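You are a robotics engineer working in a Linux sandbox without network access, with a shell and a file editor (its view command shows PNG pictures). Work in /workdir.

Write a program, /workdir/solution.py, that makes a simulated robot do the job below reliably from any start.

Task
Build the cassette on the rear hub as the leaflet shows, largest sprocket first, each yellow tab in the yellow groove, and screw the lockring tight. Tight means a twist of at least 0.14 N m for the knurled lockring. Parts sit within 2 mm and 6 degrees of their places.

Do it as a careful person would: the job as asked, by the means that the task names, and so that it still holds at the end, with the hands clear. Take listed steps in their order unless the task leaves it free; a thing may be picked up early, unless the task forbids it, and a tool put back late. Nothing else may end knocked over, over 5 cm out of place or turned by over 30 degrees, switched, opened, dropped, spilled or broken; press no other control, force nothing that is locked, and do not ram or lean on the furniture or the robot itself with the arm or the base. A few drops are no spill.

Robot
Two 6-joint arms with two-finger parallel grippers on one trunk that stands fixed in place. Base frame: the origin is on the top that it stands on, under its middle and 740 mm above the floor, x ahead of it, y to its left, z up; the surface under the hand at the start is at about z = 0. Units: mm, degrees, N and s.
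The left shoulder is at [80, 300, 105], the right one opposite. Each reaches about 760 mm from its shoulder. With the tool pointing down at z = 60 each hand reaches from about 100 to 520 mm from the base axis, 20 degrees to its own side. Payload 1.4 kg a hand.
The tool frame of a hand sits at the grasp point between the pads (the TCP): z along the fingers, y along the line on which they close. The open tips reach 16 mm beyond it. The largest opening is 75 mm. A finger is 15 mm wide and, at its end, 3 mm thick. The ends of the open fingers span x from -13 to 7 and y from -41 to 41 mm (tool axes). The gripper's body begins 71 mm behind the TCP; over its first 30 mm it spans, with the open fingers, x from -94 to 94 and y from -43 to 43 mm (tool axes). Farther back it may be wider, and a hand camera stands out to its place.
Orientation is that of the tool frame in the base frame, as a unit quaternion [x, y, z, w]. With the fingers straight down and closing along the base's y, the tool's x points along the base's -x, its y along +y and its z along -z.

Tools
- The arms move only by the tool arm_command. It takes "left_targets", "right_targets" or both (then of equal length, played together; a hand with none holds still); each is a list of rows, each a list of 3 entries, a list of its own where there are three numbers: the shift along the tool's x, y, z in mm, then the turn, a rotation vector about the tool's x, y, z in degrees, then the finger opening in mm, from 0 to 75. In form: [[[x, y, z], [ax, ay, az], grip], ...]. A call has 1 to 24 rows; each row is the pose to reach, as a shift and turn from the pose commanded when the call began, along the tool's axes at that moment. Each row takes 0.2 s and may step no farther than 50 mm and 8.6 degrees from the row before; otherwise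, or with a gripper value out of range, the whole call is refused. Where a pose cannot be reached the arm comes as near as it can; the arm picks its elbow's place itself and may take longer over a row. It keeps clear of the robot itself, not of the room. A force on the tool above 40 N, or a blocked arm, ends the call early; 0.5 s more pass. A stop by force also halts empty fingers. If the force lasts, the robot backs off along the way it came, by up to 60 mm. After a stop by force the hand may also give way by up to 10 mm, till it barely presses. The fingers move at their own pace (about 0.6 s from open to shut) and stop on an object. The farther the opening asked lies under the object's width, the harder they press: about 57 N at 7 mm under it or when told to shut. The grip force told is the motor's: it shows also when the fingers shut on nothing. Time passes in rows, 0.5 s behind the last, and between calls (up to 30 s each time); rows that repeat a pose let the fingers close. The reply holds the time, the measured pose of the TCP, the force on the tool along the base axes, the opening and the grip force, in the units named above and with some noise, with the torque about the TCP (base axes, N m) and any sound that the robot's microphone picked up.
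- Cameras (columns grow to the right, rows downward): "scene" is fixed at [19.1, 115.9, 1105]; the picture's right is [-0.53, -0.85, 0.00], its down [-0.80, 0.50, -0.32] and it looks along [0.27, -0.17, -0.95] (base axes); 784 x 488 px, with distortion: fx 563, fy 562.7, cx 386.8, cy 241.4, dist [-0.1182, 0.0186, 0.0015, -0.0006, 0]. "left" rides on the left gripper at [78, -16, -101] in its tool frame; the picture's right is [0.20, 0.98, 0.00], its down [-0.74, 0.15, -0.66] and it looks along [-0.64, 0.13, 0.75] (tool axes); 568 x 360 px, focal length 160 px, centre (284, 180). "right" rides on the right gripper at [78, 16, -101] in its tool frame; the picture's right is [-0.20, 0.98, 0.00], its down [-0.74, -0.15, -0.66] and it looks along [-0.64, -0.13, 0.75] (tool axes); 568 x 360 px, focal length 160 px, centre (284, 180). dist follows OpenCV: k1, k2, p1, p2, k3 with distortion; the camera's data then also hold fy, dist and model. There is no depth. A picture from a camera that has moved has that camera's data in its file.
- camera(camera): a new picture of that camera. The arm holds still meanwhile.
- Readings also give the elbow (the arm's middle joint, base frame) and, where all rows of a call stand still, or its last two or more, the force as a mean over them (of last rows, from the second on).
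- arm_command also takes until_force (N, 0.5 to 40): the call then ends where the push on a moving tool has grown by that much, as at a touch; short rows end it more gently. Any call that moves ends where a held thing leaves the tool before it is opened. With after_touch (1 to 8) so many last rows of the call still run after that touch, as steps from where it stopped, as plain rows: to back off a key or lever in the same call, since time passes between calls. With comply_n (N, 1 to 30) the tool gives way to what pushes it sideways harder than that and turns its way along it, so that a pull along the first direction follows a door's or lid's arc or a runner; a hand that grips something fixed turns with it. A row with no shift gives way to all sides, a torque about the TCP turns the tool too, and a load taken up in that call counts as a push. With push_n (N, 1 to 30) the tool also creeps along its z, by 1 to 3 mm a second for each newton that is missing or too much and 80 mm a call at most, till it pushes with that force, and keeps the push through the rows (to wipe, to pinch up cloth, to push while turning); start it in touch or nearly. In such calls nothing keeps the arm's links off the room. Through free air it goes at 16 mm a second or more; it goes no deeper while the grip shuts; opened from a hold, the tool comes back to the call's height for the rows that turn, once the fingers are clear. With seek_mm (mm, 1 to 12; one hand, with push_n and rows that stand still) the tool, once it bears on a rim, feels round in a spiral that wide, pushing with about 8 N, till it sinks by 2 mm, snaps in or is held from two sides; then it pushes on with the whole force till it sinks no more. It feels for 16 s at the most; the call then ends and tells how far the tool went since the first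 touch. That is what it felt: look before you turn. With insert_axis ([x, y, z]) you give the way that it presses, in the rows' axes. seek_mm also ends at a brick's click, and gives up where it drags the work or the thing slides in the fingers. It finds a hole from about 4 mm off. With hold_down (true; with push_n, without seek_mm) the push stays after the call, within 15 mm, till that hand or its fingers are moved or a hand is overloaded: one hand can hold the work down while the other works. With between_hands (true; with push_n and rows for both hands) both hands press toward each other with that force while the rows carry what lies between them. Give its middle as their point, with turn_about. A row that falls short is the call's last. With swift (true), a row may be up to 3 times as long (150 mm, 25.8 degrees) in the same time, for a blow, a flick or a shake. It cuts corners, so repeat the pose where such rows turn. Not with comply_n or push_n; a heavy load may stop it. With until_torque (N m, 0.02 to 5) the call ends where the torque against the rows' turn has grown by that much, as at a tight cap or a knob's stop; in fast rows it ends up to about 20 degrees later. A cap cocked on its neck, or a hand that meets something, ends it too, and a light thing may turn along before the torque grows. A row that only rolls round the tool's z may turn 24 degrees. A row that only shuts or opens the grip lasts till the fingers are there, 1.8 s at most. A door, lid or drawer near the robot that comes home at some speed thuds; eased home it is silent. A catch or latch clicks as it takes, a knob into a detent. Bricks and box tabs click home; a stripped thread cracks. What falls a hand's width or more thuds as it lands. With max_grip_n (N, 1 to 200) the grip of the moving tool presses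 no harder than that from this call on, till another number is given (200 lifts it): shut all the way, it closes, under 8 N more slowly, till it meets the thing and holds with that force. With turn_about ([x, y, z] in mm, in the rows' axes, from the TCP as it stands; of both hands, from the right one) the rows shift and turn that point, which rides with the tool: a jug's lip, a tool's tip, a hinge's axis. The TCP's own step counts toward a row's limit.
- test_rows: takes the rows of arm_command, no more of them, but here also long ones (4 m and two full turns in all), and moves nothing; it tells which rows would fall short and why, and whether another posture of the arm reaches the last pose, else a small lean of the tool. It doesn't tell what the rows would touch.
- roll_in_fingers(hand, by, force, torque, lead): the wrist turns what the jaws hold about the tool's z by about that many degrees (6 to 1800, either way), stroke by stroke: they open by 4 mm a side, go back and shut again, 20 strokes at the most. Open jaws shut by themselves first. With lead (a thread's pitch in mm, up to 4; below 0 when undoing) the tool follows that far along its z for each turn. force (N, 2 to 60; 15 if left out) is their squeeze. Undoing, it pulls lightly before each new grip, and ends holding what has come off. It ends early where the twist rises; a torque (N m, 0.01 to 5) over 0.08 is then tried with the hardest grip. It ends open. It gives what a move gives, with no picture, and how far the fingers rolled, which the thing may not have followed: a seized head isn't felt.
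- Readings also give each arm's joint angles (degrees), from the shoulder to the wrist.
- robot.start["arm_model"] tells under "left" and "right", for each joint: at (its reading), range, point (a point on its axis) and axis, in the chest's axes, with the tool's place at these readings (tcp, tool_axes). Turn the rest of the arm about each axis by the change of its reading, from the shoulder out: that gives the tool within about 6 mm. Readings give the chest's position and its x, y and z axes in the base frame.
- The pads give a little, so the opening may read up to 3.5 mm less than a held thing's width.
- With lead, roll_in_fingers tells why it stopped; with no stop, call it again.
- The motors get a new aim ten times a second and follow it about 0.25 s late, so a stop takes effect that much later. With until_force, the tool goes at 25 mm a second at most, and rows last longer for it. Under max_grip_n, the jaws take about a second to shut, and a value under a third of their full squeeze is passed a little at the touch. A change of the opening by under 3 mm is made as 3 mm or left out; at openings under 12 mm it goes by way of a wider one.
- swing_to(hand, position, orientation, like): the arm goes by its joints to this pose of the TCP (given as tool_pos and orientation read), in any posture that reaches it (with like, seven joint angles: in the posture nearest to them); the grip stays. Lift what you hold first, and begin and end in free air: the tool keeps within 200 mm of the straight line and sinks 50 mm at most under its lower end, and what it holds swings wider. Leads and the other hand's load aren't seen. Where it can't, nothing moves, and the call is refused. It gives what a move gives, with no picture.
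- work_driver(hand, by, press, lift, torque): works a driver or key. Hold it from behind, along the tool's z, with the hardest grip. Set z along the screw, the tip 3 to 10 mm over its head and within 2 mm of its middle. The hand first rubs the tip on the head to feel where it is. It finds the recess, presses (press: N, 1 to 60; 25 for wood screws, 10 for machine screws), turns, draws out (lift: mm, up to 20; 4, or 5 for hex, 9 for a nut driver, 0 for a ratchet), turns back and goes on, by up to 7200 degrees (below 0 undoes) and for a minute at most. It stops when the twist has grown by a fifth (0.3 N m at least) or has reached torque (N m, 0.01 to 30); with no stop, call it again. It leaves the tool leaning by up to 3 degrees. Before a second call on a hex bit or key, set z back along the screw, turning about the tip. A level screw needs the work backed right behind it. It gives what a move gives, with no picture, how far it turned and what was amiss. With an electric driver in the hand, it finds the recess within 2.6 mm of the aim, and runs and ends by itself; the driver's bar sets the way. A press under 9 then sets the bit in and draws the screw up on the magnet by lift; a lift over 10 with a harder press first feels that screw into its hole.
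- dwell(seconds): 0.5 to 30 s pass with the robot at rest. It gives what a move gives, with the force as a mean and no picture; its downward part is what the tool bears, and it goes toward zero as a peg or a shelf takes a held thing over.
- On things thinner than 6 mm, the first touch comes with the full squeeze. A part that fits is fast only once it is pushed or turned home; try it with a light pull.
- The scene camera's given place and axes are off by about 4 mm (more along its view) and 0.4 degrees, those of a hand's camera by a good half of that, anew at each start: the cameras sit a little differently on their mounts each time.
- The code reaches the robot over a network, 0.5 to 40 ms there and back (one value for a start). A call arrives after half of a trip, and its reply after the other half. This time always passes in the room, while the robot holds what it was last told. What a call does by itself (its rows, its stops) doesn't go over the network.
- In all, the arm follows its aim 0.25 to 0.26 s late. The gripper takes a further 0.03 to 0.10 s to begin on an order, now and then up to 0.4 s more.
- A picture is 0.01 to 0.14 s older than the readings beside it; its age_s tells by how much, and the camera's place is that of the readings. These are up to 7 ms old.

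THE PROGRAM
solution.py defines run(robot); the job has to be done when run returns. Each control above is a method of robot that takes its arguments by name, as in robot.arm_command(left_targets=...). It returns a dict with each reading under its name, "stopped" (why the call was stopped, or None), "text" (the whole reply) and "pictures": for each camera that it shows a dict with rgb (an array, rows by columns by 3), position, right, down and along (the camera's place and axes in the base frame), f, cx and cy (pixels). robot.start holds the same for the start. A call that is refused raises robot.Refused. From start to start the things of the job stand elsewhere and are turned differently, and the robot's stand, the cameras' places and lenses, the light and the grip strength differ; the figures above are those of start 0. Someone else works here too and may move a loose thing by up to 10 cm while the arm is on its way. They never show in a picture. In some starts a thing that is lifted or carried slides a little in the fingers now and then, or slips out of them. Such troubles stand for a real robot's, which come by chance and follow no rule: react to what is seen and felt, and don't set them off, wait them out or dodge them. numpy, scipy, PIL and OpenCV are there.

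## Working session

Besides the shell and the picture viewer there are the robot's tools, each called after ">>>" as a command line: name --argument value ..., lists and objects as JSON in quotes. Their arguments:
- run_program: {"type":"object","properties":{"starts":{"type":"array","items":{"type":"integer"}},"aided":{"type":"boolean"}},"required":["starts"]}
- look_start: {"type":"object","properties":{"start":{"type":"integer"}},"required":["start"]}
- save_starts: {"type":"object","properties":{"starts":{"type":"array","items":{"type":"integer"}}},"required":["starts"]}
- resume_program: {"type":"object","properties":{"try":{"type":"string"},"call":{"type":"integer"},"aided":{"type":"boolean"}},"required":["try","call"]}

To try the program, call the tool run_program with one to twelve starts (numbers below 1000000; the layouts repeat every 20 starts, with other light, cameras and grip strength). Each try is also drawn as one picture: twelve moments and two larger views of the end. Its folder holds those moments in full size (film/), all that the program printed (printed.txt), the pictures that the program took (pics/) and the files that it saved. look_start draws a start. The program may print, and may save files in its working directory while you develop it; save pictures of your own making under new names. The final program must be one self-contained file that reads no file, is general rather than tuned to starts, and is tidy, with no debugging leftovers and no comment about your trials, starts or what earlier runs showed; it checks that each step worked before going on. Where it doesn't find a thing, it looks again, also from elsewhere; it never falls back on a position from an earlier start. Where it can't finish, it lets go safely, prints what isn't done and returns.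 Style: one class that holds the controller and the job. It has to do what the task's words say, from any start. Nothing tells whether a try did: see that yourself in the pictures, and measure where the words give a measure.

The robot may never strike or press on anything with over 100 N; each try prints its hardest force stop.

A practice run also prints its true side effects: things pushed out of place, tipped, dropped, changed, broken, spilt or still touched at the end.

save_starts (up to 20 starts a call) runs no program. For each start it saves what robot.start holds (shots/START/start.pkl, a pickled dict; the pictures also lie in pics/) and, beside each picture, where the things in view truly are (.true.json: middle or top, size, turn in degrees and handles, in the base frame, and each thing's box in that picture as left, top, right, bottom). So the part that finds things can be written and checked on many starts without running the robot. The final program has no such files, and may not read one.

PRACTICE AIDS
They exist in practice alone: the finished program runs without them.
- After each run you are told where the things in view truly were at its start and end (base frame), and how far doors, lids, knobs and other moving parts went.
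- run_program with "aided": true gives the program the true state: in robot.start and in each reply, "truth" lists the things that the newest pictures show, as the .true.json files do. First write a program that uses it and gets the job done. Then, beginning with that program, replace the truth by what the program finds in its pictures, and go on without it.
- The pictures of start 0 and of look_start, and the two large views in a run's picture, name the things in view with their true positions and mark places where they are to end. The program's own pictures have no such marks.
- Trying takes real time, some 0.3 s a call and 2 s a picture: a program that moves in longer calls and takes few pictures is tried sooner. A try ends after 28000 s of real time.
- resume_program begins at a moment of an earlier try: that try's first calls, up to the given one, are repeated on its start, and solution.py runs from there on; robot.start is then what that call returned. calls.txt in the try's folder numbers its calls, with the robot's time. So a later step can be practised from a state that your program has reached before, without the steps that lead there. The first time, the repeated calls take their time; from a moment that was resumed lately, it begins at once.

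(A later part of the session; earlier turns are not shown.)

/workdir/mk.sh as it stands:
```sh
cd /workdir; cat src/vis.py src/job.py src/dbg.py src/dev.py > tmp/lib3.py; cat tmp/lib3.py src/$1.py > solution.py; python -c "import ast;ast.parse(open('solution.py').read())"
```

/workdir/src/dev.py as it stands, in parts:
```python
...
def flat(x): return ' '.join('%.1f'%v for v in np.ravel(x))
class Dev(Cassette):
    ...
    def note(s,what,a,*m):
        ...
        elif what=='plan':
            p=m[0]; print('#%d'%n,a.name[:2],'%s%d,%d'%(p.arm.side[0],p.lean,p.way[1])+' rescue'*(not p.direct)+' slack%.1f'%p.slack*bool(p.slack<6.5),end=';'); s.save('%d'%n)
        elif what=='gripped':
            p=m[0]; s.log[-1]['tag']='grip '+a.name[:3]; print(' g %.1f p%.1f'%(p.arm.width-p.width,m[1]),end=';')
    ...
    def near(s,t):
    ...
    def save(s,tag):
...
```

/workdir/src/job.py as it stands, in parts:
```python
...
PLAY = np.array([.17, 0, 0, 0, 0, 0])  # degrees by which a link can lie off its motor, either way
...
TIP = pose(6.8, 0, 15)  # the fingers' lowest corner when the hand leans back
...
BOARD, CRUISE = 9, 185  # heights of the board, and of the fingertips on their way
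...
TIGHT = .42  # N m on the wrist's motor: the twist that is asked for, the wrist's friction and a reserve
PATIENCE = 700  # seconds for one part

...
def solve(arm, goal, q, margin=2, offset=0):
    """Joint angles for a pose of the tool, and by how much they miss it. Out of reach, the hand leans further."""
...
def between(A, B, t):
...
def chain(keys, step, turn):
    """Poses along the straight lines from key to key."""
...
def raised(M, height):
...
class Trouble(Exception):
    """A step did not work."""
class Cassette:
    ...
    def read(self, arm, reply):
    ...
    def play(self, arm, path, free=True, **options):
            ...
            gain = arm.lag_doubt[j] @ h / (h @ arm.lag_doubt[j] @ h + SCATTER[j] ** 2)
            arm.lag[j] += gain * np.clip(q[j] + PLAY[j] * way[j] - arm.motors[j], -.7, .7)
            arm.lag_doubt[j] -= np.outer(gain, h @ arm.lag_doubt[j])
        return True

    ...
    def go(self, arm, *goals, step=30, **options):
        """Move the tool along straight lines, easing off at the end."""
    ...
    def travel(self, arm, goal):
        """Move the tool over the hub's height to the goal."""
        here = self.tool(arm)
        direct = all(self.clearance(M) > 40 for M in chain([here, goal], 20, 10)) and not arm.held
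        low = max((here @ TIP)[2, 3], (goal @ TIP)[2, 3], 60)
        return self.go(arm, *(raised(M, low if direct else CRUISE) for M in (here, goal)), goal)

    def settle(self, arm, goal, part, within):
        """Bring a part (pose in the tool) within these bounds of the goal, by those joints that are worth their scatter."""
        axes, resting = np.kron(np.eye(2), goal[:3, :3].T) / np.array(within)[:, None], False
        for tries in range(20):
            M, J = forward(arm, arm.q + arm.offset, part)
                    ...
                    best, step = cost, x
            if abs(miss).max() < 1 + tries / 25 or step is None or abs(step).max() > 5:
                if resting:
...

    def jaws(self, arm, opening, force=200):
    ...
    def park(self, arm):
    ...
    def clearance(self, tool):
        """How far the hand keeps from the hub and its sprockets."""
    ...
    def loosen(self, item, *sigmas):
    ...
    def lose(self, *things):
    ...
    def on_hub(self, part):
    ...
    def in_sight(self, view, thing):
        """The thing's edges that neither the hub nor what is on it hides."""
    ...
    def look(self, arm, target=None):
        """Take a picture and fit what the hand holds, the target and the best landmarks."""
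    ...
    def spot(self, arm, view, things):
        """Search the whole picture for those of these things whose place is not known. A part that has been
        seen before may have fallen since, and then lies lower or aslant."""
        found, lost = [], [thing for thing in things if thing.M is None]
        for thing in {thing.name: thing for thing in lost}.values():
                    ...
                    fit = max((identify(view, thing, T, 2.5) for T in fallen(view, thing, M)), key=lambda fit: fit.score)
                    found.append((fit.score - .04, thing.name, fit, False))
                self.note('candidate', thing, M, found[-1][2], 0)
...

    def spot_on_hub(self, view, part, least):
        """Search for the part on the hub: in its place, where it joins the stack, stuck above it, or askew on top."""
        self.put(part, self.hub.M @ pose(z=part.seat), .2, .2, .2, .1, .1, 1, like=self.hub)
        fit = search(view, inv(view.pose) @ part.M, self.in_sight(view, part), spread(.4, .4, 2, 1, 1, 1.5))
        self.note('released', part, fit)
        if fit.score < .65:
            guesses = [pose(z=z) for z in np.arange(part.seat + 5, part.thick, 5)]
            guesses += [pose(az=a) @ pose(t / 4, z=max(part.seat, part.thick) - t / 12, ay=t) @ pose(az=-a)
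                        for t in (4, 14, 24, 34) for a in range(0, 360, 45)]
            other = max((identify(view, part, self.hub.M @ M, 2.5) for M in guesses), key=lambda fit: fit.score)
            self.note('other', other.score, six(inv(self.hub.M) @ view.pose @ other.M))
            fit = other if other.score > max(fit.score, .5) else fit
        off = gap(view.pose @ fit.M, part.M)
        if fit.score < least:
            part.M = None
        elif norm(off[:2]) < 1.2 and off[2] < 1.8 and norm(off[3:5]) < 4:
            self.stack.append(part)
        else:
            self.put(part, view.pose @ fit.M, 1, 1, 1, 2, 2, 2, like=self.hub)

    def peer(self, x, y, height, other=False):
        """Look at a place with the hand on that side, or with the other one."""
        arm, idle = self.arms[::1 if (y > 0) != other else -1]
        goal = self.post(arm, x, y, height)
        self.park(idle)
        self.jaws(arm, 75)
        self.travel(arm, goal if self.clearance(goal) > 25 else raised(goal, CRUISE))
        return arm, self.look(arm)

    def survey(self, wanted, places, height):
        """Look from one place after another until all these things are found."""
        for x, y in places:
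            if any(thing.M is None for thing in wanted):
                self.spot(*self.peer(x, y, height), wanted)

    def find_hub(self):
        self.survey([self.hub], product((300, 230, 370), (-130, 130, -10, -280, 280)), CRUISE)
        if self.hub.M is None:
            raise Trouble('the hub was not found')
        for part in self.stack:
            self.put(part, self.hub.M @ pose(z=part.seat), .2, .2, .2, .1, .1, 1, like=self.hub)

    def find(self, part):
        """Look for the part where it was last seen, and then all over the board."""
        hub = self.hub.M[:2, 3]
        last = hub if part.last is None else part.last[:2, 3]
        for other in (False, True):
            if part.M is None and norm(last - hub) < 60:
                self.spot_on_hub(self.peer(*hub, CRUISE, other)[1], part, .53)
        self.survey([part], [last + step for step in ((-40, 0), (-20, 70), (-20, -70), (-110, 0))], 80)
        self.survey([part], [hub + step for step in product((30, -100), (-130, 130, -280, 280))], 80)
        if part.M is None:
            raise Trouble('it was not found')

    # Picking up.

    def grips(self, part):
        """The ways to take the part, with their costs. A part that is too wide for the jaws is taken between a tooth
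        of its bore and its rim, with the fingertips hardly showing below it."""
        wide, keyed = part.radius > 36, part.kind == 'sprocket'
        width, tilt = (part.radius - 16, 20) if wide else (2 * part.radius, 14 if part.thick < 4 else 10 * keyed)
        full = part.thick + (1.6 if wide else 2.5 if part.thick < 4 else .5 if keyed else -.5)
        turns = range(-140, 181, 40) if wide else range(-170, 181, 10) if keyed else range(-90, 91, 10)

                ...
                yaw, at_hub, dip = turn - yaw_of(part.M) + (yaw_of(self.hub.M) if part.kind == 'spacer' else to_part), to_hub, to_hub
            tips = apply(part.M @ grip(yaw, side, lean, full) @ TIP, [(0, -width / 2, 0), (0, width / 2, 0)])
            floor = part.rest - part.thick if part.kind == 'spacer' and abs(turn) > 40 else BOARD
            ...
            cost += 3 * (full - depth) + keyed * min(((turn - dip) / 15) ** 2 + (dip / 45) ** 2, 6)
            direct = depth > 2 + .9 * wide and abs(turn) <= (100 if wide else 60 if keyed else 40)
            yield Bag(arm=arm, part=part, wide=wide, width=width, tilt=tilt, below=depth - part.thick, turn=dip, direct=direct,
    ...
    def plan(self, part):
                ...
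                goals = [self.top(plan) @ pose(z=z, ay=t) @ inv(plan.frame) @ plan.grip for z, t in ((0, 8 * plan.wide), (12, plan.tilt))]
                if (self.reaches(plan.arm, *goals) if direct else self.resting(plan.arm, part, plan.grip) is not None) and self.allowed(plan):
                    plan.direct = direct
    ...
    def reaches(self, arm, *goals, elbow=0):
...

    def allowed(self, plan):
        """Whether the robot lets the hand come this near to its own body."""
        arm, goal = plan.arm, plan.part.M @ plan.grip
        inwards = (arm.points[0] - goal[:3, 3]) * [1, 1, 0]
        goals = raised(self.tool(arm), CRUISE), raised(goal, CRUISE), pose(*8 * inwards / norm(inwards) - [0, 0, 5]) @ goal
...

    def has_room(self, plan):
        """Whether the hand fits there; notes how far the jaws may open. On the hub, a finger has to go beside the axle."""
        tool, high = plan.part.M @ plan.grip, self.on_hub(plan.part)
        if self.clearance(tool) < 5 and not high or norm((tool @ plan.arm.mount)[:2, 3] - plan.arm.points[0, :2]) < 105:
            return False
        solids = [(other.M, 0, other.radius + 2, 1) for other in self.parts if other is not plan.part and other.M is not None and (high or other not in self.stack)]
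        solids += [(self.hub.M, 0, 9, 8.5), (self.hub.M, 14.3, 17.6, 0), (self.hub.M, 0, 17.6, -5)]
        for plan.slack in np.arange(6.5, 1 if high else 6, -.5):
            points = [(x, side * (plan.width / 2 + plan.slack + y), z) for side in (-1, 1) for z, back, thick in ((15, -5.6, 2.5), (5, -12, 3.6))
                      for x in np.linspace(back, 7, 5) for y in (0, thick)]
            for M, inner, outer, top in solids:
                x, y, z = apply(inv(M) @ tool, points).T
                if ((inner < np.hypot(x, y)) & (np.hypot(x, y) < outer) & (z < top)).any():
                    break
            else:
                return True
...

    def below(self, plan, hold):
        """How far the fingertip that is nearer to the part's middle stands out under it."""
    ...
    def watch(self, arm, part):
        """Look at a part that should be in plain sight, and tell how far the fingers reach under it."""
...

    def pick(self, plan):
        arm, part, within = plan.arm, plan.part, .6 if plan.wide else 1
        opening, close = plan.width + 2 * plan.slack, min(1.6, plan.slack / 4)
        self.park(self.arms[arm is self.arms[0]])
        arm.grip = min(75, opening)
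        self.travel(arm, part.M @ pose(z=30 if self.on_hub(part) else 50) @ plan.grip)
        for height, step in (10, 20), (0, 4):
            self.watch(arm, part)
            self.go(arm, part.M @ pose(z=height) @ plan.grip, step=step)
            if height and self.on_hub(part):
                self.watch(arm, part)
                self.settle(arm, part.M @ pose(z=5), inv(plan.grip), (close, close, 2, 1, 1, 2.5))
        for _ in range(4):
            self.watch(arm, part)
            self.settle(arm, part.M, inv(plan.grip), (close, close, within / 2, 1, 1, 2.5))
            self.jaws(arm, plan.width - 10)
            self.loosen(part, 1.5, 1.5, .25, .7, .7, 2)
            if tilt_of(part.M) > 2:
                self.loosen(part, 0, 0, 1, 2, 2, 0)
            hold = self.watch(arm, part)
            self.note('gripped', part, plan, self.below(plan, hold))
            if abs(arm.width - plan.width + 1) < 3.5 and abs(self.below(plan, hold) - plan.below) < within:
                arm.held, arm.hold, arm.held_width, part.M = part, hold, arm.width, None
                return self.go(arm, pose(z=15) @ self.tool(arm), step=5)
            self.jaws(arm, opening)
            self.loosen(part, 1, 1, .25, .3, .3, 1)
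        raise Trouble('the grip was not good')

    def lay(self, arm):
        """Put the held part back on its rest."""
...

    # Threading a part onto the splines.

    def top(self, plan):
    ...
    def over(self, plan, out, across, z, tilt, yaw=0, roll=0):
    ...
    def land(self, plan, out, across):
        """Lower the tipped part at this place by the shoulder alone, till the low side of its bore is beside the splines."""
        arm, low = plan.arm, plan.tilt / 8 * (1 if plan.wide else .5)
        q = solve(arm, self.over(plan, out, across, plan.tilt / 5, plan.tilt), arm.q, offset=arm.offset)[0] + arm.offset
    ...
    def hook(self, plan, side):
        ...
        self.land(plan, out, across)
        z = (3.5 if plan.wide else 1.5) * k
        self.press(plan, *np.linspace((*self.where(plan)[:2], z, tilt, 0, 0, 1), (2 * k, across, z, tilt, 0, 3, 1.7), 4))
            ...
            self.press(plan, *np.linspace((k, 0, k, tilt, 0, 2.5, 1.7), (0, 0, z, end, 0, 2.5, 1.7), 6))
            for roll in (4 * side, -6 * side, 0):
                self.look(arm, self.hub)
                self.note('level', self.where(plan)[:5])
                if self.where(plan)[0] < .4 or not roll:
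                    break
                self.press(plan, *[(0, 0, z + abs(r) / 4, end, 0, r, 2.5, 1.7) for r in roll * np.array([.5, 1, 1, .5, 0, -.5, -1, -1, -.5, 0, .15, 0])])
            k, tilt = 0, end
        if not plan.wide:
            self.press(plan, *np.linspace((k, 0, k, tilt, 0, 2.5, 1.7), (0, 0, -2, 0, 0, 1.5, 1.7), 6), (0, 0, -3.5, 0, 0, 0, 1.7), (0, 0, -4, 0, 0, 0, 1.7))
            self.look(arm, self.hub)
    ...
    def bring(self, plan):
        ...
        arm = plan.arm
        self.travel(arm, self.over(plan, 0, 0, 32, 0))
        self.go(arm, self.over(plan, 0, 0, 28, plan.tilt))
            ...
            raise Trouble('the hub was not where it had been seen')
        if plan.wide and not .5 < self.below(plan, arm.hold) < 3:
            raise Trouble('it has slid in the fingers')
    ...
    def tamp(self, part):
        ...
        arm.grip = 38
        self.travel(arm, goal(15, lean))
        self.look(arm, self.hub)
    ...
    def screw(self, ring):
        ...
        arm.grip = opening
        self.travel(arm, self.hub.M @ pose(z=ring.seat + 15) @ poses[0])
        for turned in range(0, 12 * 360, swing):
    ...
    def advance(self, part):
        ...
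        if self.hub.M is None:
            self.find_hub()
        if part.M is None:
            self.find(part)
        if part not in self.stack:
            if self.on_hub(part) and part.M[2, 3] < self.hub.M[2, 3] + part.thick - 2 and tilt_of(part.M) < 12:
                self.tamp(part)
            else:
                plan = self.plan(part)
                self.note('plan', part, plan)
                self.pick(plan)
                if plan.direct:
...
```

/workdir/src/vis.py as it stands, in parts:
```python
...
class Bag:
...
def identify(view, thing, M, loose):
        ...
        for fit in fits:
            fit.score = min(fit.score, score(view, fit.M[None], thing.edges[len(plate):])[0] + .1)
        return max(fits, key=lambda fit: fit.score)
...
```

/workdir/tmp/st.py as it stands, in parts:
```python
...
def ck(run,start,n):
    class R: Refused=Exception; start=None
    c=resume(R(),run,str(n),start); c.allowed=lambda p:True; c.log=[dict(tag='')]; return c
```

```bash
cd /workdir && python - <<'E'
import re
s=open('src/job.py').read()
def rep(a,b,n=1):
    global s
    assert s.count(a)==n,(a,s.count(a))
    s=s.replace(a,b)

# lag bounded, resync in travel
rep("""            arm.lag[j] += gain * np.clip(q[j] + PLAY[j] * way[j] - arm.motors[j], -.7, .7)
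""","""            arm.lag[j] = np.clip(arm.lag[j] + gain * np.clip(q[j] + PLAY[j] * way[j] - arm.motors[j], -.7, .7), (-.8, .1), (.8, 1.2))
""")
rep('''        """Move the tool over the hub's height to the goal."""
        here = self.tool(arm)
        direct = all(self.clearance(M) > 40 for M in chain([here, goal], 20, 10)) and not arm.held
        low = max((here @ TIP)[2, 3], (goal @ TIP)[2, 3], 60)
        return self.go(arm, *(raised(M, low if direct else CRUISE) for M in (here, goal)), goal)
''','''        """Move the tool over the hub's height to the goal; False if stopped. If it ends far off in free air,
        an earlier stop has left the robot with another aim than was thought."""
        here = self.tool(arm)
        direct = all(self.clearance(M) > 40 for M in chain([here, goal], 20, 10)) and not arm.held
        low = max((here @ TIP)[2, 3], (goal @ TIP)[2, 3], 60)
        if not self.go(arm, *(raised(M, low if direct else CRUISE) for M in (here, goal)), goal):
            return False
        slip = arm.motors - solve(arm, goal, arm.q, offset=arm.offset)[0]
        self.note('slip', slip)
        if abs(slip).max() > 1.2:
            arm.aim, arm.lag[:, 0] = arm.aim + slip - arm.lag[:, 0], 0
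            return self.go(arm, goal)
        return True

    def approach(self, arm, goal):
        if not self.travel(arm, goal):
            raise Trouble('the way was blocked')
''')
rep("for tries in range(20):","for tries in range(14):")
rep("abs(miss).max() < 1 + tries / 25","abs(miss).max() < 1 + tries / 20")

# spotting
rep("found.append((fit.score - .04, thing.name, fit, False))","found.append((fit.score - .08, thing.name, fit, False))")
a=s.index("    def spot_on_hub("); b=s.index("    def peer(")
s=s[:a]+'''    def spot_on_hub(self, view, part, least):
        """Search for the part on the hub: in its place, where it joins the stack, stuck above it, askew on the axle,
        or hanging from the edge of the splines. A spacer that still shows has no sprocket on it."""
        def fit_at(thing):
            return search(view, inv(view.pose) @ thing.M, self.in_sight(view, thing), spread(.4, .4, 2, 1, 1, 1.5))

        bare = any(top.kind == 'spacer' and fit_at(top).score > .3 for top in self.stack[-1:])
        self.put(part, self.hub.M @ pose(z=part.seat), .2, .2, .2, .1, .1, 1, like=self.hub)
        fit = fit_at(part)
        fit.score *= not bare
        self.note('released', part, fit)
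        if fit.score < .65:
            guesses = [pose(z=z) for z in np.arange(part.seat + 5, part.thick, 5) if not bare]
            guesses += [pose(az=a) @ pose(t / 4, z=max(part.seat, part.thick) - t / 12, ay=t) @ pose(az=-a)
                        for t in (4, 14, 24, 34) for a in range(0, 360, 45)]
            guesses += [pose(az=a) @ pose(15, ay=t) @ pose(16, z=1, az=-a) for t in (32, 44, 56, 68) for a in range(0, 360, 20) if fit.score < .4]
            fits = [identify(view, part, self.hub.M @ M, 2.5) for M in guesses]
            other = max(fits, key=lambda fit: fit.score - .15 * (bare and tilt_of(view.pose @ fit.M) < 12))
            self.note('other', other.score, six(inv(self.hub.M) @ view.pose @ other.M))
            fit = other if other.score > max(fit.score, .5) else fit
        off = gap(view.pose @ fit.M, part.M)
        placed = norm(off[:2]) < 1.2 and off[2] < 1.8 and norm(off[3:5]) < 4
        if fit.score < least or bare and off[2] < -part.seat - 3 and tilt_of(view.pose @ fit.M) < 12:
            part.M = None
        elif placed:
            self.stack.append(part)
        else:
            self.put(part, view.pose @ fit.M, 1, 1, 1, 2, 2, 2, like=self.hub)

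'''+s[b:]
a=s.index("    def survey("); b=s.index("    # Picking up.")
s=s[:a]+'''    def survey(self, wanted, places, height):
        """Look from one place after another until all these things are found."""
        for x, y in places:
            if any(thing.M is None for thing in wanted):
                self.spot(*self.peer(x, y, height), [self.hub] if self.hub.M is None else wanted + self.parts)

    def find_hub(self):
        self.survey([self.hub], product((300, 230, 370), (-130, 130, -10, -280, 280)), CRUISE)
        if self.hub.M is None:
            raise Trouble('the hub was not found')
        for part in self.stack:
            self.put(part, self.hub.M @ pose(z=part.seat), .2, .2, .2, .1, .1, 1, like=self.hub)

    def scan(self, parts):
        """Look all over the board for these parts."""
        steps = *product((-100, 10), (-260, -130, 130, 260)), *product((50, -50), (-320, -200, 200, 320))
        self.survey(parts, self.hub.M[:2, 3] + steps, 80)

    def find(self, part):
        """Look for the part where it was last seen, and then all over the board."""
        if part.last is not None:
            hub, last = self.hub.M[:2, 3], part.last[:2, 3]
            for other in (False, True):
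                if part.M is None and norm(last - hub) < 60:
                    self.spot_on_hub(self.peer(*hub, CRUISE, other)[1], part, .5)
            self.survey([part], last + ((-40, 0), (-20, 70), (-20, -70), (-110, 0)), 80)
        self.scan([part])
        if part.M is None:
            raise Trouble('it was not found')

'''+s[b:]
rep("found, lost = [], [thing for thing in things if thing.M is None]","found, lost = [], [thing for thing in dict.fromkeys(things) if thing.M is None]")
rep("""        self.find_hub()
        self.survey(self.parts, [self.hub.M[:2, 3] + step for step in product((-100, 10), (-260, -130, 130, 260))], 80)
""","""        self.find_hub()
        self.scan(self.parts)
""")

# grips
rep("""        full = part.thick + (1.6 if wide else 2.5 if part.thick < 4 else .5 if keyed else -.5)
""","")
rep("""            tips = apply(part.M @ grip(yaw, side, lean, full)""","""            full = part.thick + (1.4 + lean / 50 if wide else 2.5 if part.thick < 4 else .5 if keyed else -.5)
            tips = apply(part.M @ grip(yaw, side, lean, full)""")
rep("direct = depth > 2 + .9 * wide and abs(turn) <= (100 if wide else 60 if keyed else 40)","direct = depth > 2 + .9 * wide and abs(turn) <= (60 if keyed and not wide else 100)")
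rep("and self.allowed(plan):","and self.allowed(plan.arm, part.M @ plan.grip):")
rep('''    def allowed(self, plan):
        """Whether the robot lets the hand come this near to its own body."""
        arm, goal = plan.arm, plan.part.M @ plan.grip
''','''    def allowed(self, arm, goal):
        """Whether the robot lets the hand come this near to its own body."""
''')
a=s.index("    def has_room("); b=s.index("    def below(")
s=s[:a]+'''    def has_room(self, plan):
        """Whether the hand and its open fingers fit there."""
        tool, high = plan.part.M @ plan.grip, self.on_hub(plan.part)
        if self.clearance(tool) < 5 and not high or norm((tool @ plan.arm.mount)[:2, 3] - plan.arm.points[0, :2]) < 105:
            return False
        solids = [(other.M, other.radius + 2, 1) for other in self.parts if other is not plan.part and other.M is not None and (high or other not in self.stack)]
        points = [(x, side * (plan.width / 2 + SLACK + y), z) for side in (-1, 1) for z, back, thick in ((15, -5.6, 2.5), (5, -12, 3.6))
                  for x in np.linspace(back, 7, 5) for y in (0, thick)]
        for M, radius, top in solids + [(self.hub.M, 9, 8.5), (self.hub.M, 17.6, 0)]:
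            x, y, z = apply(inv(M) @ tool, points).T
            if ((np.hypot(x, y) < radius) & (z < top)).any():
                return False
        return True

'''+s[b:]
rep("PATIENCE = 700","SLACK = 6.5  # room between an open finger and the part\nPATIENCE = 700")
a=s.index("    def pick("); b=s.index("    def lay(")
s=s[:a]+'''    def pick(self, plan):
        arm, part, within = plan.arm, plan.part, .6 if plan.wide else 1
        self.park(self.arms[arm is self.arms[0]])
        arm.grip = opening = min(75, plan.width + 2 * SLACK)
        self.approach(arm, part.M @ pose(z=30 if self.on_hub(part) else 50) @ plan.grip)
        for _ in range(3):
            for height, step in (10, 20), (0, 4):
                self.watch(arm, part)
                self.go(arm, part.M @ pose(z=height) @ plan.grip, step=step)
            self.watch(arm, part)
            self.settle(arm, part.M, inv(plan.grip), (1.6, 1.6, within / 2, 1, 1, 2.5))
            part.home = part.M if part.last is None else part.home
            self.jaws(arm, plan.width - 10)
            self.loosen(part, 1.5, 1.5, .25, .7, .7, 2)
            if tilt_of(part.M) > 2:
                self.loosen(part, 0, 0, 1, 2, 2, 0)
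            hold = self.watch(arm, part)
            self.note('gripped', part, plan, self.below(plan, hold))
            if abs(arm.width - plan.width + 1) < 3.5 and abs(self.below(plan, hold) - plan.below) < within:
                arm.held, arm.hold, arm.held_width, part.M = part, hold, arm.width, None
                return self.go(arm, pose(z=15) @ self.tool(arm), step=5)
            self.jaws(arm, opening)
            self.loosen(part, 1, 1, .25, .3, .3, 1)
        raise Trouble('the grip was not good')

'''+s[b:]

# salvage
rep("    # Threading a part onto the splines.\n",'''    # Taking a wide part off the top of the hub, where its bore has no room for a finger.

    def face_grip(self, part, a, flip, slope=0):
        """The tool, in the part's frame, holding its rim by the faces; with a slope, the part is tipped up about its far edge."""
        return pose(az=a) @ pose(-part.radius, ay=-slope) @ pose(2 * part.radius + 3, z=-part.thick / 2, ay=-90) @ pose(az=90 * flip)

    def plan_salvage(self, part):
        """The steepest face grip in reach, and the flattest way to slide the part from it onto its rest or that of a larger one."""
        homes = [other.home for other in [part, *self.stack[::-1]] if other.kind == 'sprocket'][:3]
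        for arm, flip in sorted(product(self.arms, (1, -1)), key=lambda way: part.tried.count(way)):
            grips = [self.face_grip(part, a, flip) for a in range(0, 360, 15)]
            grips.sort(key=lambda grip: (part.M @ grip)[2, 2] - norm((part.M @ grip - self.hub.M)[:2, 3]) / 100)
            for grip in grips:
                take = part.M @ grip
                if take[2, 2] < .1 and self.reaches(arm, take, take @ pose(z=-30), pose(z=90) @ take) and self.allowed(arm, take @ pose(z=-30)):
                    for home, slope, a in product(homes, (25, 35, 45), range(0, 360, 20)):
                        put = home @ self.face_grip(part, a, flip, slope)
                        if self.clearance(put) > 10 and self.reaches(arm, put, put @ pose(z=-30), pose(z=170) @ put) and self.allowed(arm, put @ pose(z=-30)):
                            part.tried.append((arm, flip))
                            return Bag(arm=arm, grip=grip, home=home, put=put, slope=slope)
                    break
        self.lose(part)
        raise Trouble('no grip reaches it')

    def salvage(self, part):
        plan = self.plan_salvage(part)
        self.note('salvage', part, plan)
        arm = plan.arm
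        for each in self.arms:
            self.park(each)
        arm.grip, start = 16, self.tool(arm)
        for share in (.6, 1):
            self.approach(arm, between(start, pose(z=55) @ part.M @ plan.grip @ pose(z=-30), share))
            self.look(arm, self.hub)
        self.watch(arm, part)
        self.go(arm, part.M @ plan.grip @ pose(z=-22), step=10)
        self.look(arm, self.hub)
        self.settle(arm, part.M @ plan.grip @ pose(z=-20), np.eye(4), (2, 1.2, 2, 3, 3, 3))
        self.go(arm, part.M @ plan.grip, step=5)
        self.look(arm, self.hub)
        self.jaws(arm, 0)
        self.lose(part)
        rim = apply(inv(plan.grip), circle(part.radius, 24)[:, :3])
        lifted, above = (pose(z=self.hub.M[2, 3] + 25 - apply(M, rim)[:, 2].min()) @ M for M in (self.tool(arm), plan.put))
        carried = self.go(arm, lifted, step=8) and self.look(arm, self.hub) and self.go(arm, above, pose(z=40) @ plan.put, step=20)
        if carried:
            self.look(arm)
            self.go(arm, plan.put, step=6)
            part.last = part.home = plan.home
        self.jaws(arm, 2 * (2 * part.radius - 12) * np.tan(np.radians(plan.slope)) - 16)
        back = self.tool(arm) @ pose(z=-30)
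        self.go(arm, back, raised(back, CRUISE + 30), step=15)
        self.look(arm)
        self.park(arm)

    # Threading a part onto the splines.
''')
rep("""                self.tamp(part)
            else:
""","""                self.tamp(part)
            elif self.on_hub(part) and part.radius > 36:
                self.salvage(part)
            else:
""")

# hooking
rep("arm, low = plan.arm, plan.tilt / 8 * (1 if plan.wide else .5)","arm, low = plan.arm, plan.tilt / 8 * plan.wide")
rep("z = (3.5 if plan.wide else 1.5) * k","z = 3.5 * k if plan.wide else .3 if plan.part.kind == 'sprocket' else -1")
rep("""            for roll in (4 * side, -6 * side, 0):
                self.look(arm, self.hub)
                self.note('level', self.where(plan)[:5])
                if self.where(plan)[0] < .4 or not roll:
                    break
""","""            for roll in (4 * side, -6 * side, 0):
                self.look(arm, self.hub)
                self.note('level', self.where(plan)[:5])
                out, across, _, askew, *_ = self.where(plan)
                doubtful = plan.wide and roll == 4 * side and out > -2.5 and (out < -.6 or abs(across) > .7 or abs(askew) > 1.5)
                if out < .4 and not doubtful or not roll:
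                    break
""")
rep("self.press(plan, *np.linspace((k, 0, k, tilt, 0, 2.5, 1.7), (0, 0, -2, 0, 0, 1.5, 1.7), 6),","self.press(plan, *np.linspace((k, 0, z, tilt, 0, 2.5, 1.7), (0, 0, -2.5, 0, 0, 1.5, 1.7), 6),")
rep("self.travel(arm, self.over(plan, 0, 0, 32, 0))","self.approach(arm, self.over(plan, 0, 0, 32, 0))")
rep("not .5 < self.below(plan, arm.hold) < 3:","not .6 < self.below(plan, arm.hold) < 3.2:")
rep("self.travel(arm, goal(15, lean))","self.approach(arm, goal(15, lean))")
rep("self.travel(arm, self.hub.M @ pose(z=ring.seat + 15) @ poses[0])","self.approach(arm, self.hub.M @ pose(z=ring.seat + 15) @ poses[0])")
open('src/job.py','w').write(s)

s=open('src/vis.py').read()
rep("fit.score = min(fit.score, score(view, fit.M[None], thing.edges[len(plate):])[0] + .1)",
    "fit.score = min(fit.score, *(score(view, fit.M[None], side)[0] + .1 for side in np.split(thing.edges[len(plate):-16], 2)))")
open('src/vis.py','w').write(s)

s=open('src/dev.py').read()
rep("+' slack%.1f'%p.slack*bool(p.slack<6.5)","")
rep("        elif what=='gripped':","""        elif what=='slip':
            if abs(a).max()>1.2: print(' RESYNC',n,flat(a),end=';')
        elif what=='salvage':
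            p=m[0]; print('#%d'%n,a.name[:2],'salvage',p.arm.side[0],'slope',p.slope,'home',flat(p.home[:2,3]),'take',flat((a.M@p.grip)[:3,2]),'true',s.near(a),end=';'); s.save('%d'%n)
        elif what=='gripped':""")
open('src/dev.py','w').write(s)
E
sh mk.sh y2; sed -i 's/c.allowed=lambda p:True/c.allowed=lambda *p:True/' tmp/st.py tmp/o3.py; grep -n "np.split" src/vis.py; python tmp/sm.py 54 105 | cut -c1-900;  python tmp/sm.py 54 106 | cut -c1100-2600
```

```text
309:            fit.score = min(fit.score, *(score(view, fit.M[None], side)[0] + .1 for side in np.split(thing.edges[len(plate):-16], 2)))
== 105 #32 28 l24,20; g1.5 STOP 74 the held thing left the tool; the ;28-tooth sprocket: it slipped out of the fingers  R0.28TRUE [([369.0, -73.0, 127.0], -68.0, 68)] want 106.0  other 0.31 -3.9 -0.4 -2.0 2.6 -5.0 4.2; R0.33TRUE [([369.0, -73.0, 127.0], -66.0, 68)] want 106.0  other 0.30 -4.5 -0.5 0.7 11.6 -3.4 -3.2; spotted 18 419.7 -68.6 30.6 y262 t27 [('369.0 -73.0 127.0', -66.0, 68)];#92 28 l38,60;28-tooth sprocket: it was not where it had been seen  spotted 27 425.9 -409.3 4.7 y251 t5 [('368.0 -73.0 127.0', -71.0, 67)];28-tooth sprocket: no grip reaches it  spotted 29 423.1 -411.1 4.7 y256 t4 [('368.0 -73.0 127.0', -71.0, 67)];28-tooth sprocket: no grip reaches it  spotted 30 422.1 -406.5 11.5 y248 t5 [('368.0 -73.0 127.0', -71.0, 67)];#134 28 r14,100; g1.0 g1.428-tooth sprocket: it has slid in the fingers   SHORT 168 arm can: row 1 (row 1: the arm can't take that pose from this pos
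2.5 -21.9 2.1;#501 18 r24,-60; g! g! g!18-tooth sprocket: it was not where it had been seen  R0.32TRUE [([356.0, -78.0, 139.0], -71.0, 22)] want 127.5  other 0.57 -5.9 -1.9 0.3 4.1 -19.3 18.3;18-tooth sprocket: no grip reaches it  R0.31TRUE [([356.0, -78.0, 139.0], -71.0, 22)] want 127.5  other 0.55 -5.8 -1.7 0.3 3.9 -19.6 18.0;18-tooth sprocket: no grip reaches it  R0.30TRUE [([356.0, -78.0, 139.0], -71.0, 22)] want 127.5  other 0.59 -6.1 -2.1 -0.1 3.6 -19.6 18.3;18-tooth sprocket: no grip reaches it  R0.28TRUE [([356.0, -78.0, 139.0], -71.0, 22)] want 127.5  other 0.55 -5.9 -2.0 0.2 3.1 -19.7 18.3;18-tooth sprocket: no grip reaches it  R0.28TRUE [([356.0, -78.0, 139.0], -71.0, 22)] want 127.5  other 0.52 -5.8 -1.8 0.1 3.8 -19.4 18.1;  SHORT 608 arm can: row 11 (row 11: joint 4 at its end (1 is at the shoulder); short by 10.0 mm and 2.0 degrees)  R0.31TRUE [([356.0, -77.0, 140.0], -70.0, 23)] want 127.5  other 0.74 -4.8 -2.8 0.3 6.5 -20.3 18.9;#613 18 r30,-100 rescue slack2.5; g! g!18-tooth sprocket: it was not where it had been seen  R0.31TRUE [([356.0, -82.0, 140.0], -59.0, 22)] want 127.5  other 0.68 -5.5 2.7 0.0 -14.1 -17.6 32.7;#711 18 r24,60 slack2.0;18-tooth sprocket: it was not where it had been seen  R0.20TRUE [([354.0, -71.0, 143.0], -66.0, 28)] want 127.5  other 0.32 -5.3 -6.6 2.7 16.2 -15.9 10.8; R0.31TRUE [([354.0, -71.0, 143.0], -66.0, 28)] want 127.5  other 0.82 -3.9 -7.7 2.7 21.3 -17.8 19.7;#771 18 l32,-20; g0.8 g2.5 g1.2 L1.2 L0.7 L-7.0 H(-7.0,0.0,3.1)p0.7 L2
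```

```bash
cd /workdir && cat > tmp/g7.py <<'E'
from st import *
import re
def state(run,st,i,L):
    c=ck(run,st,min(int(re.findall(r'ck_(\d+)',p)[0]) for p in glob.glob('runs/%03d_start%d/ck_*.pkl'%(run,st)))); e=L[i]; c.robot.truth=e['truth']; c.stack=[]
    for t,(n,M) in zip(c.things,e['things']): t.M=M
    for n,z in e['stack']:
        t=next(t for t in c.parts if t.name==n and t.M is not None and t.M[2,3]>90 and t not in c.stack and abs(t.M[2,3]-c.hub.M[2,3]-z)<1.5); t.seat=z; c.stack.append(t)
    a=c.arms[e['side']=='right']; a.q=e['q']; a.offset=e['offset']; v=logview(e); v.found=[1]
    return c,a,v
if __name__=='__main__':
  for st,name in ((105,'28'),(106,'18')):
    L=loadlog(54,st)['log']; ids=[i for i,e in enumerate(L) if e['tag']=='rel '+name+'-']
    for i in ids[:3]+ids[-4:-2]:
        c,a,v=state(54,st,i,L); p=next(t for t in c.parts if t.name[:2]==name); p.M=None; p.last=c.hub.M; p.seat=(c.stack[-1].seat if c.stack else SHOULDER)+p.thick
        t=time.time(); print(st,i,a.side,end=''); c.spot_on_hub(v,p,.5); print('t%.1f'%(time.time()-t),p in c.stack,p.M is not None and (flat(p.M[:3,3]),round(tilt_of(p.M))))
        if p.M is not None and p not in c.stack:
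            t=time.time()
            try: q=c.plan_salvage(p); print('  plan',q.arm.side,q.slope,flat(q.home[:2,3]),'take',flat((p.M@q.grip)[:3,2]),'q',flat(solve(q.arm,p.M@q.grip,q.arm.rest)[0]),'put',flat(solve(q.arm,q.put,q.arm.rest)[0]),'t%.1f'%(time.time()-t))
            except Trouble as e: print(e,time.time()-t)
E
python tmp/g7.py 2>&1 | sed 's/TRUE//' | cut -c1-260
```

```text
105 15 right rel 0 0.28 4.5  [([369.0, -73.0, 127.0], -68.0, 68)] want 106.0
 other 0.36 33.6 -0.8 -10.7 72.1 3.7 154.3;t4.3 False False
105 16 left rel 0 0.33 -4.8  [([369.0, -73.0, 127.0], -66.0, 68)] want 106.0
 other 0.47 11.1 5.2 -16.5 30.8 72.3 71.8;t4.4 False False
106 103 right rel 0 0.31 -0.5  [([354.0, -82.0, 141.0], -93.0, 25)] want 127.5
 other 0.58 -3.1 2.6 1.3 -15.8 -18.5 -0.4;t3.6 False ('353.3 -79.9 142.3', 24)
  plan left 25 284.3 251.0 take 0.6 -0.6 -0.4 q 48.2 -6.1 136.1 -15.8 92.6 93.3 put -41.4 -4.5 151.6 34.1 25.0 -1.3 t0.4
106 117 right rel 0 0.16 5.0  [([354.0, -86.0, 139.0], -96.0, 22)] want 127.5
 other 0.45 -2.4 6.1 1.0 -18.3 -12.0 -4.1;t3.3 False False
106 118 left rel 0 0.00 -7.6  [([359.0, -82.0, 143.0], -95.0, 28)] want 127.5
 other 0.57 8.9 -7.7 2.3 13.9 19.6 -6.0;t3.5 False ('341.0 -70.1 143.3', 24)
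  plan right 25 291.8 -415.6 take -0.1 0.9 -0.3 q 6.8 18.6 99.9 61.4 17.4 -16.7 put -73.3 -2.8 150.5 20.9 25.5 12.6 t0.2
106 146 right rel 0 0.28 4.3  [([356.0, -82.0, 140.0], -59.0, 22)] want 127.5
 other 0.68 -5.5 2.7 0.0 -14.1 -17.6 32.7;t3.6 False ('355.9 -80.1 141.0', 22)
  plan left 25 284.3 251.0 take 0.8 -0.4 -0.4 q 60.7 -3.9 135.7 -15.6 121.1 106.2 put -41.4 -4.5 151.6 34.1 25.0 -1.3 t0.5
106 153 right rel 0 0.00 -5.3  [([354.0, -71.0, 143.0], -66.0, 28)] want 127.5
 other 0.37 -0.9 27.1 -12.6 -30.2 -15.6 -41.6;t4.0 False False
```

```bash
cd /workdir && python - <<'E'
import sys; sys.path.insert(0,'tmp')
from lib3 import *
ims=[]
for st,ids in ((105,(15,16)),(106,(103,117,118,153))):
    L=loadlog(54,st)['log']
    for i in ids:
        im=cv2.resize(L[i]['rgb'][40:260,170:400],None,fx=2.2,fy=2.2,interpolation=cv2.INTER_CUBIC); im=(255*(im/255)**.75).astype(np.uint8); cv2.putText(im,'%d %d %s'%(st,i,L[i]['side']),(3,14),0,.5,(255,0,255),1); ims.append(im)
mont(ims,3)
E
```

```text
(no output)
```

View /workdir/tmp/a.png

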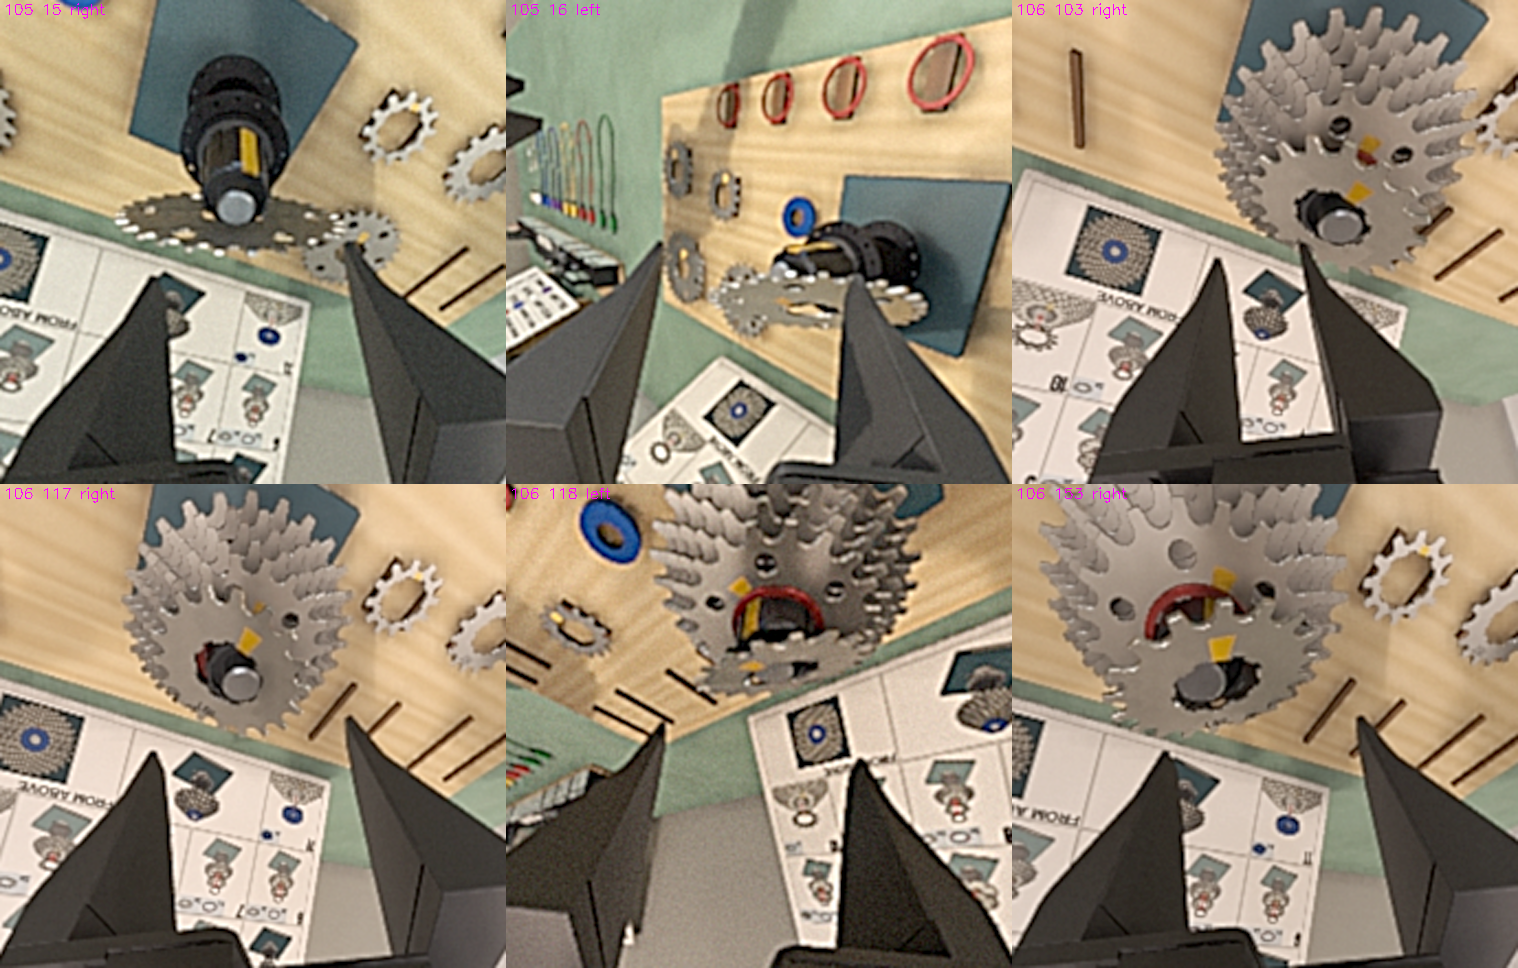

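```bash
cd /workdir && cat > tmp/g8.py <<'E'
from g7 import *
ims=[]
L=loadlog(54,105)['log']
for i in (15,16):
    c,a,v=state(54,105,i,L); p=c.parts[0]; print(flat(c.hub.M[:3,3]),yaw_of(c.hub.M),flat(v.pose[:3,3]))
    R=[]; t0=time.time()
    for t,az in product((32,44,56,68),range(0,360,20)):
        M=c.hub.M@pose(az=az)@pose(15,ay=t)@pose(16,z=1,az=-az)
        f=search(v,inv(v.pose)@M,p.edges,spread(2,2,2.5,4,4,4)); R.append((f.score,t,az,f))
    R.sort(key=lambda r:-r[0]); print(time.time()-t0)
    for sc,t,az,f in R[:5]: M=v.pose@f.M; print('%.2f %.2f'%(sc,score(v,f.M[None],p.edges[:168],1)[0]),t,az,flat(M[:3,3]),'t%.0f'%tilt_of(M),'dip %.0f'%bearing(M[:3,2]),tab_angle(v,f.M))
    ims.append(draw(v,R[0][3].M,p.edges,gamma=.75))
mont(ims,2)
E
python tmp/g8.py
```

```text
344.2 -85.7 140.8 178.94754957579252 254.3 -126.5 284.0
3.0298266410827637
0.63 0.55 68 280 339.6 -66.1 124.9 t69 dip 88 None
0.63 0.72 56 200 362.5 -79.4 127.4 t68 dip 21 None
0.60 0.55 56 280 342.3 -66.9 124.5 t68 dip 88 None
0.60 0.61 68 200 363.6 -78.6 126.2 t69 dip 20 None
0.60 0.67 44 200 370.4 -77.1 131.2 t37 dip 19 None
343.8 -85.2 140.8 179.08672262277344 298.0 41.3 282.3
2.661036729812622
0.60 0.52 68 20 329.4 -90.6 124.5 t80 dip -152 -138.0
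0.53 0.42 56 40 326.9 -99.8 126.6 t67 dip -140 -100.0
0.52 0.45 68 200 363.5 -78.6 125.2 t73 dip 29 10.0
0.52 0.42 68 40 326.6 -99.5 126.5 t66 dip -139 -100.0
0.52 0.45 68 180 361.3 -85.3 124.3 t63 dip -10 None
```

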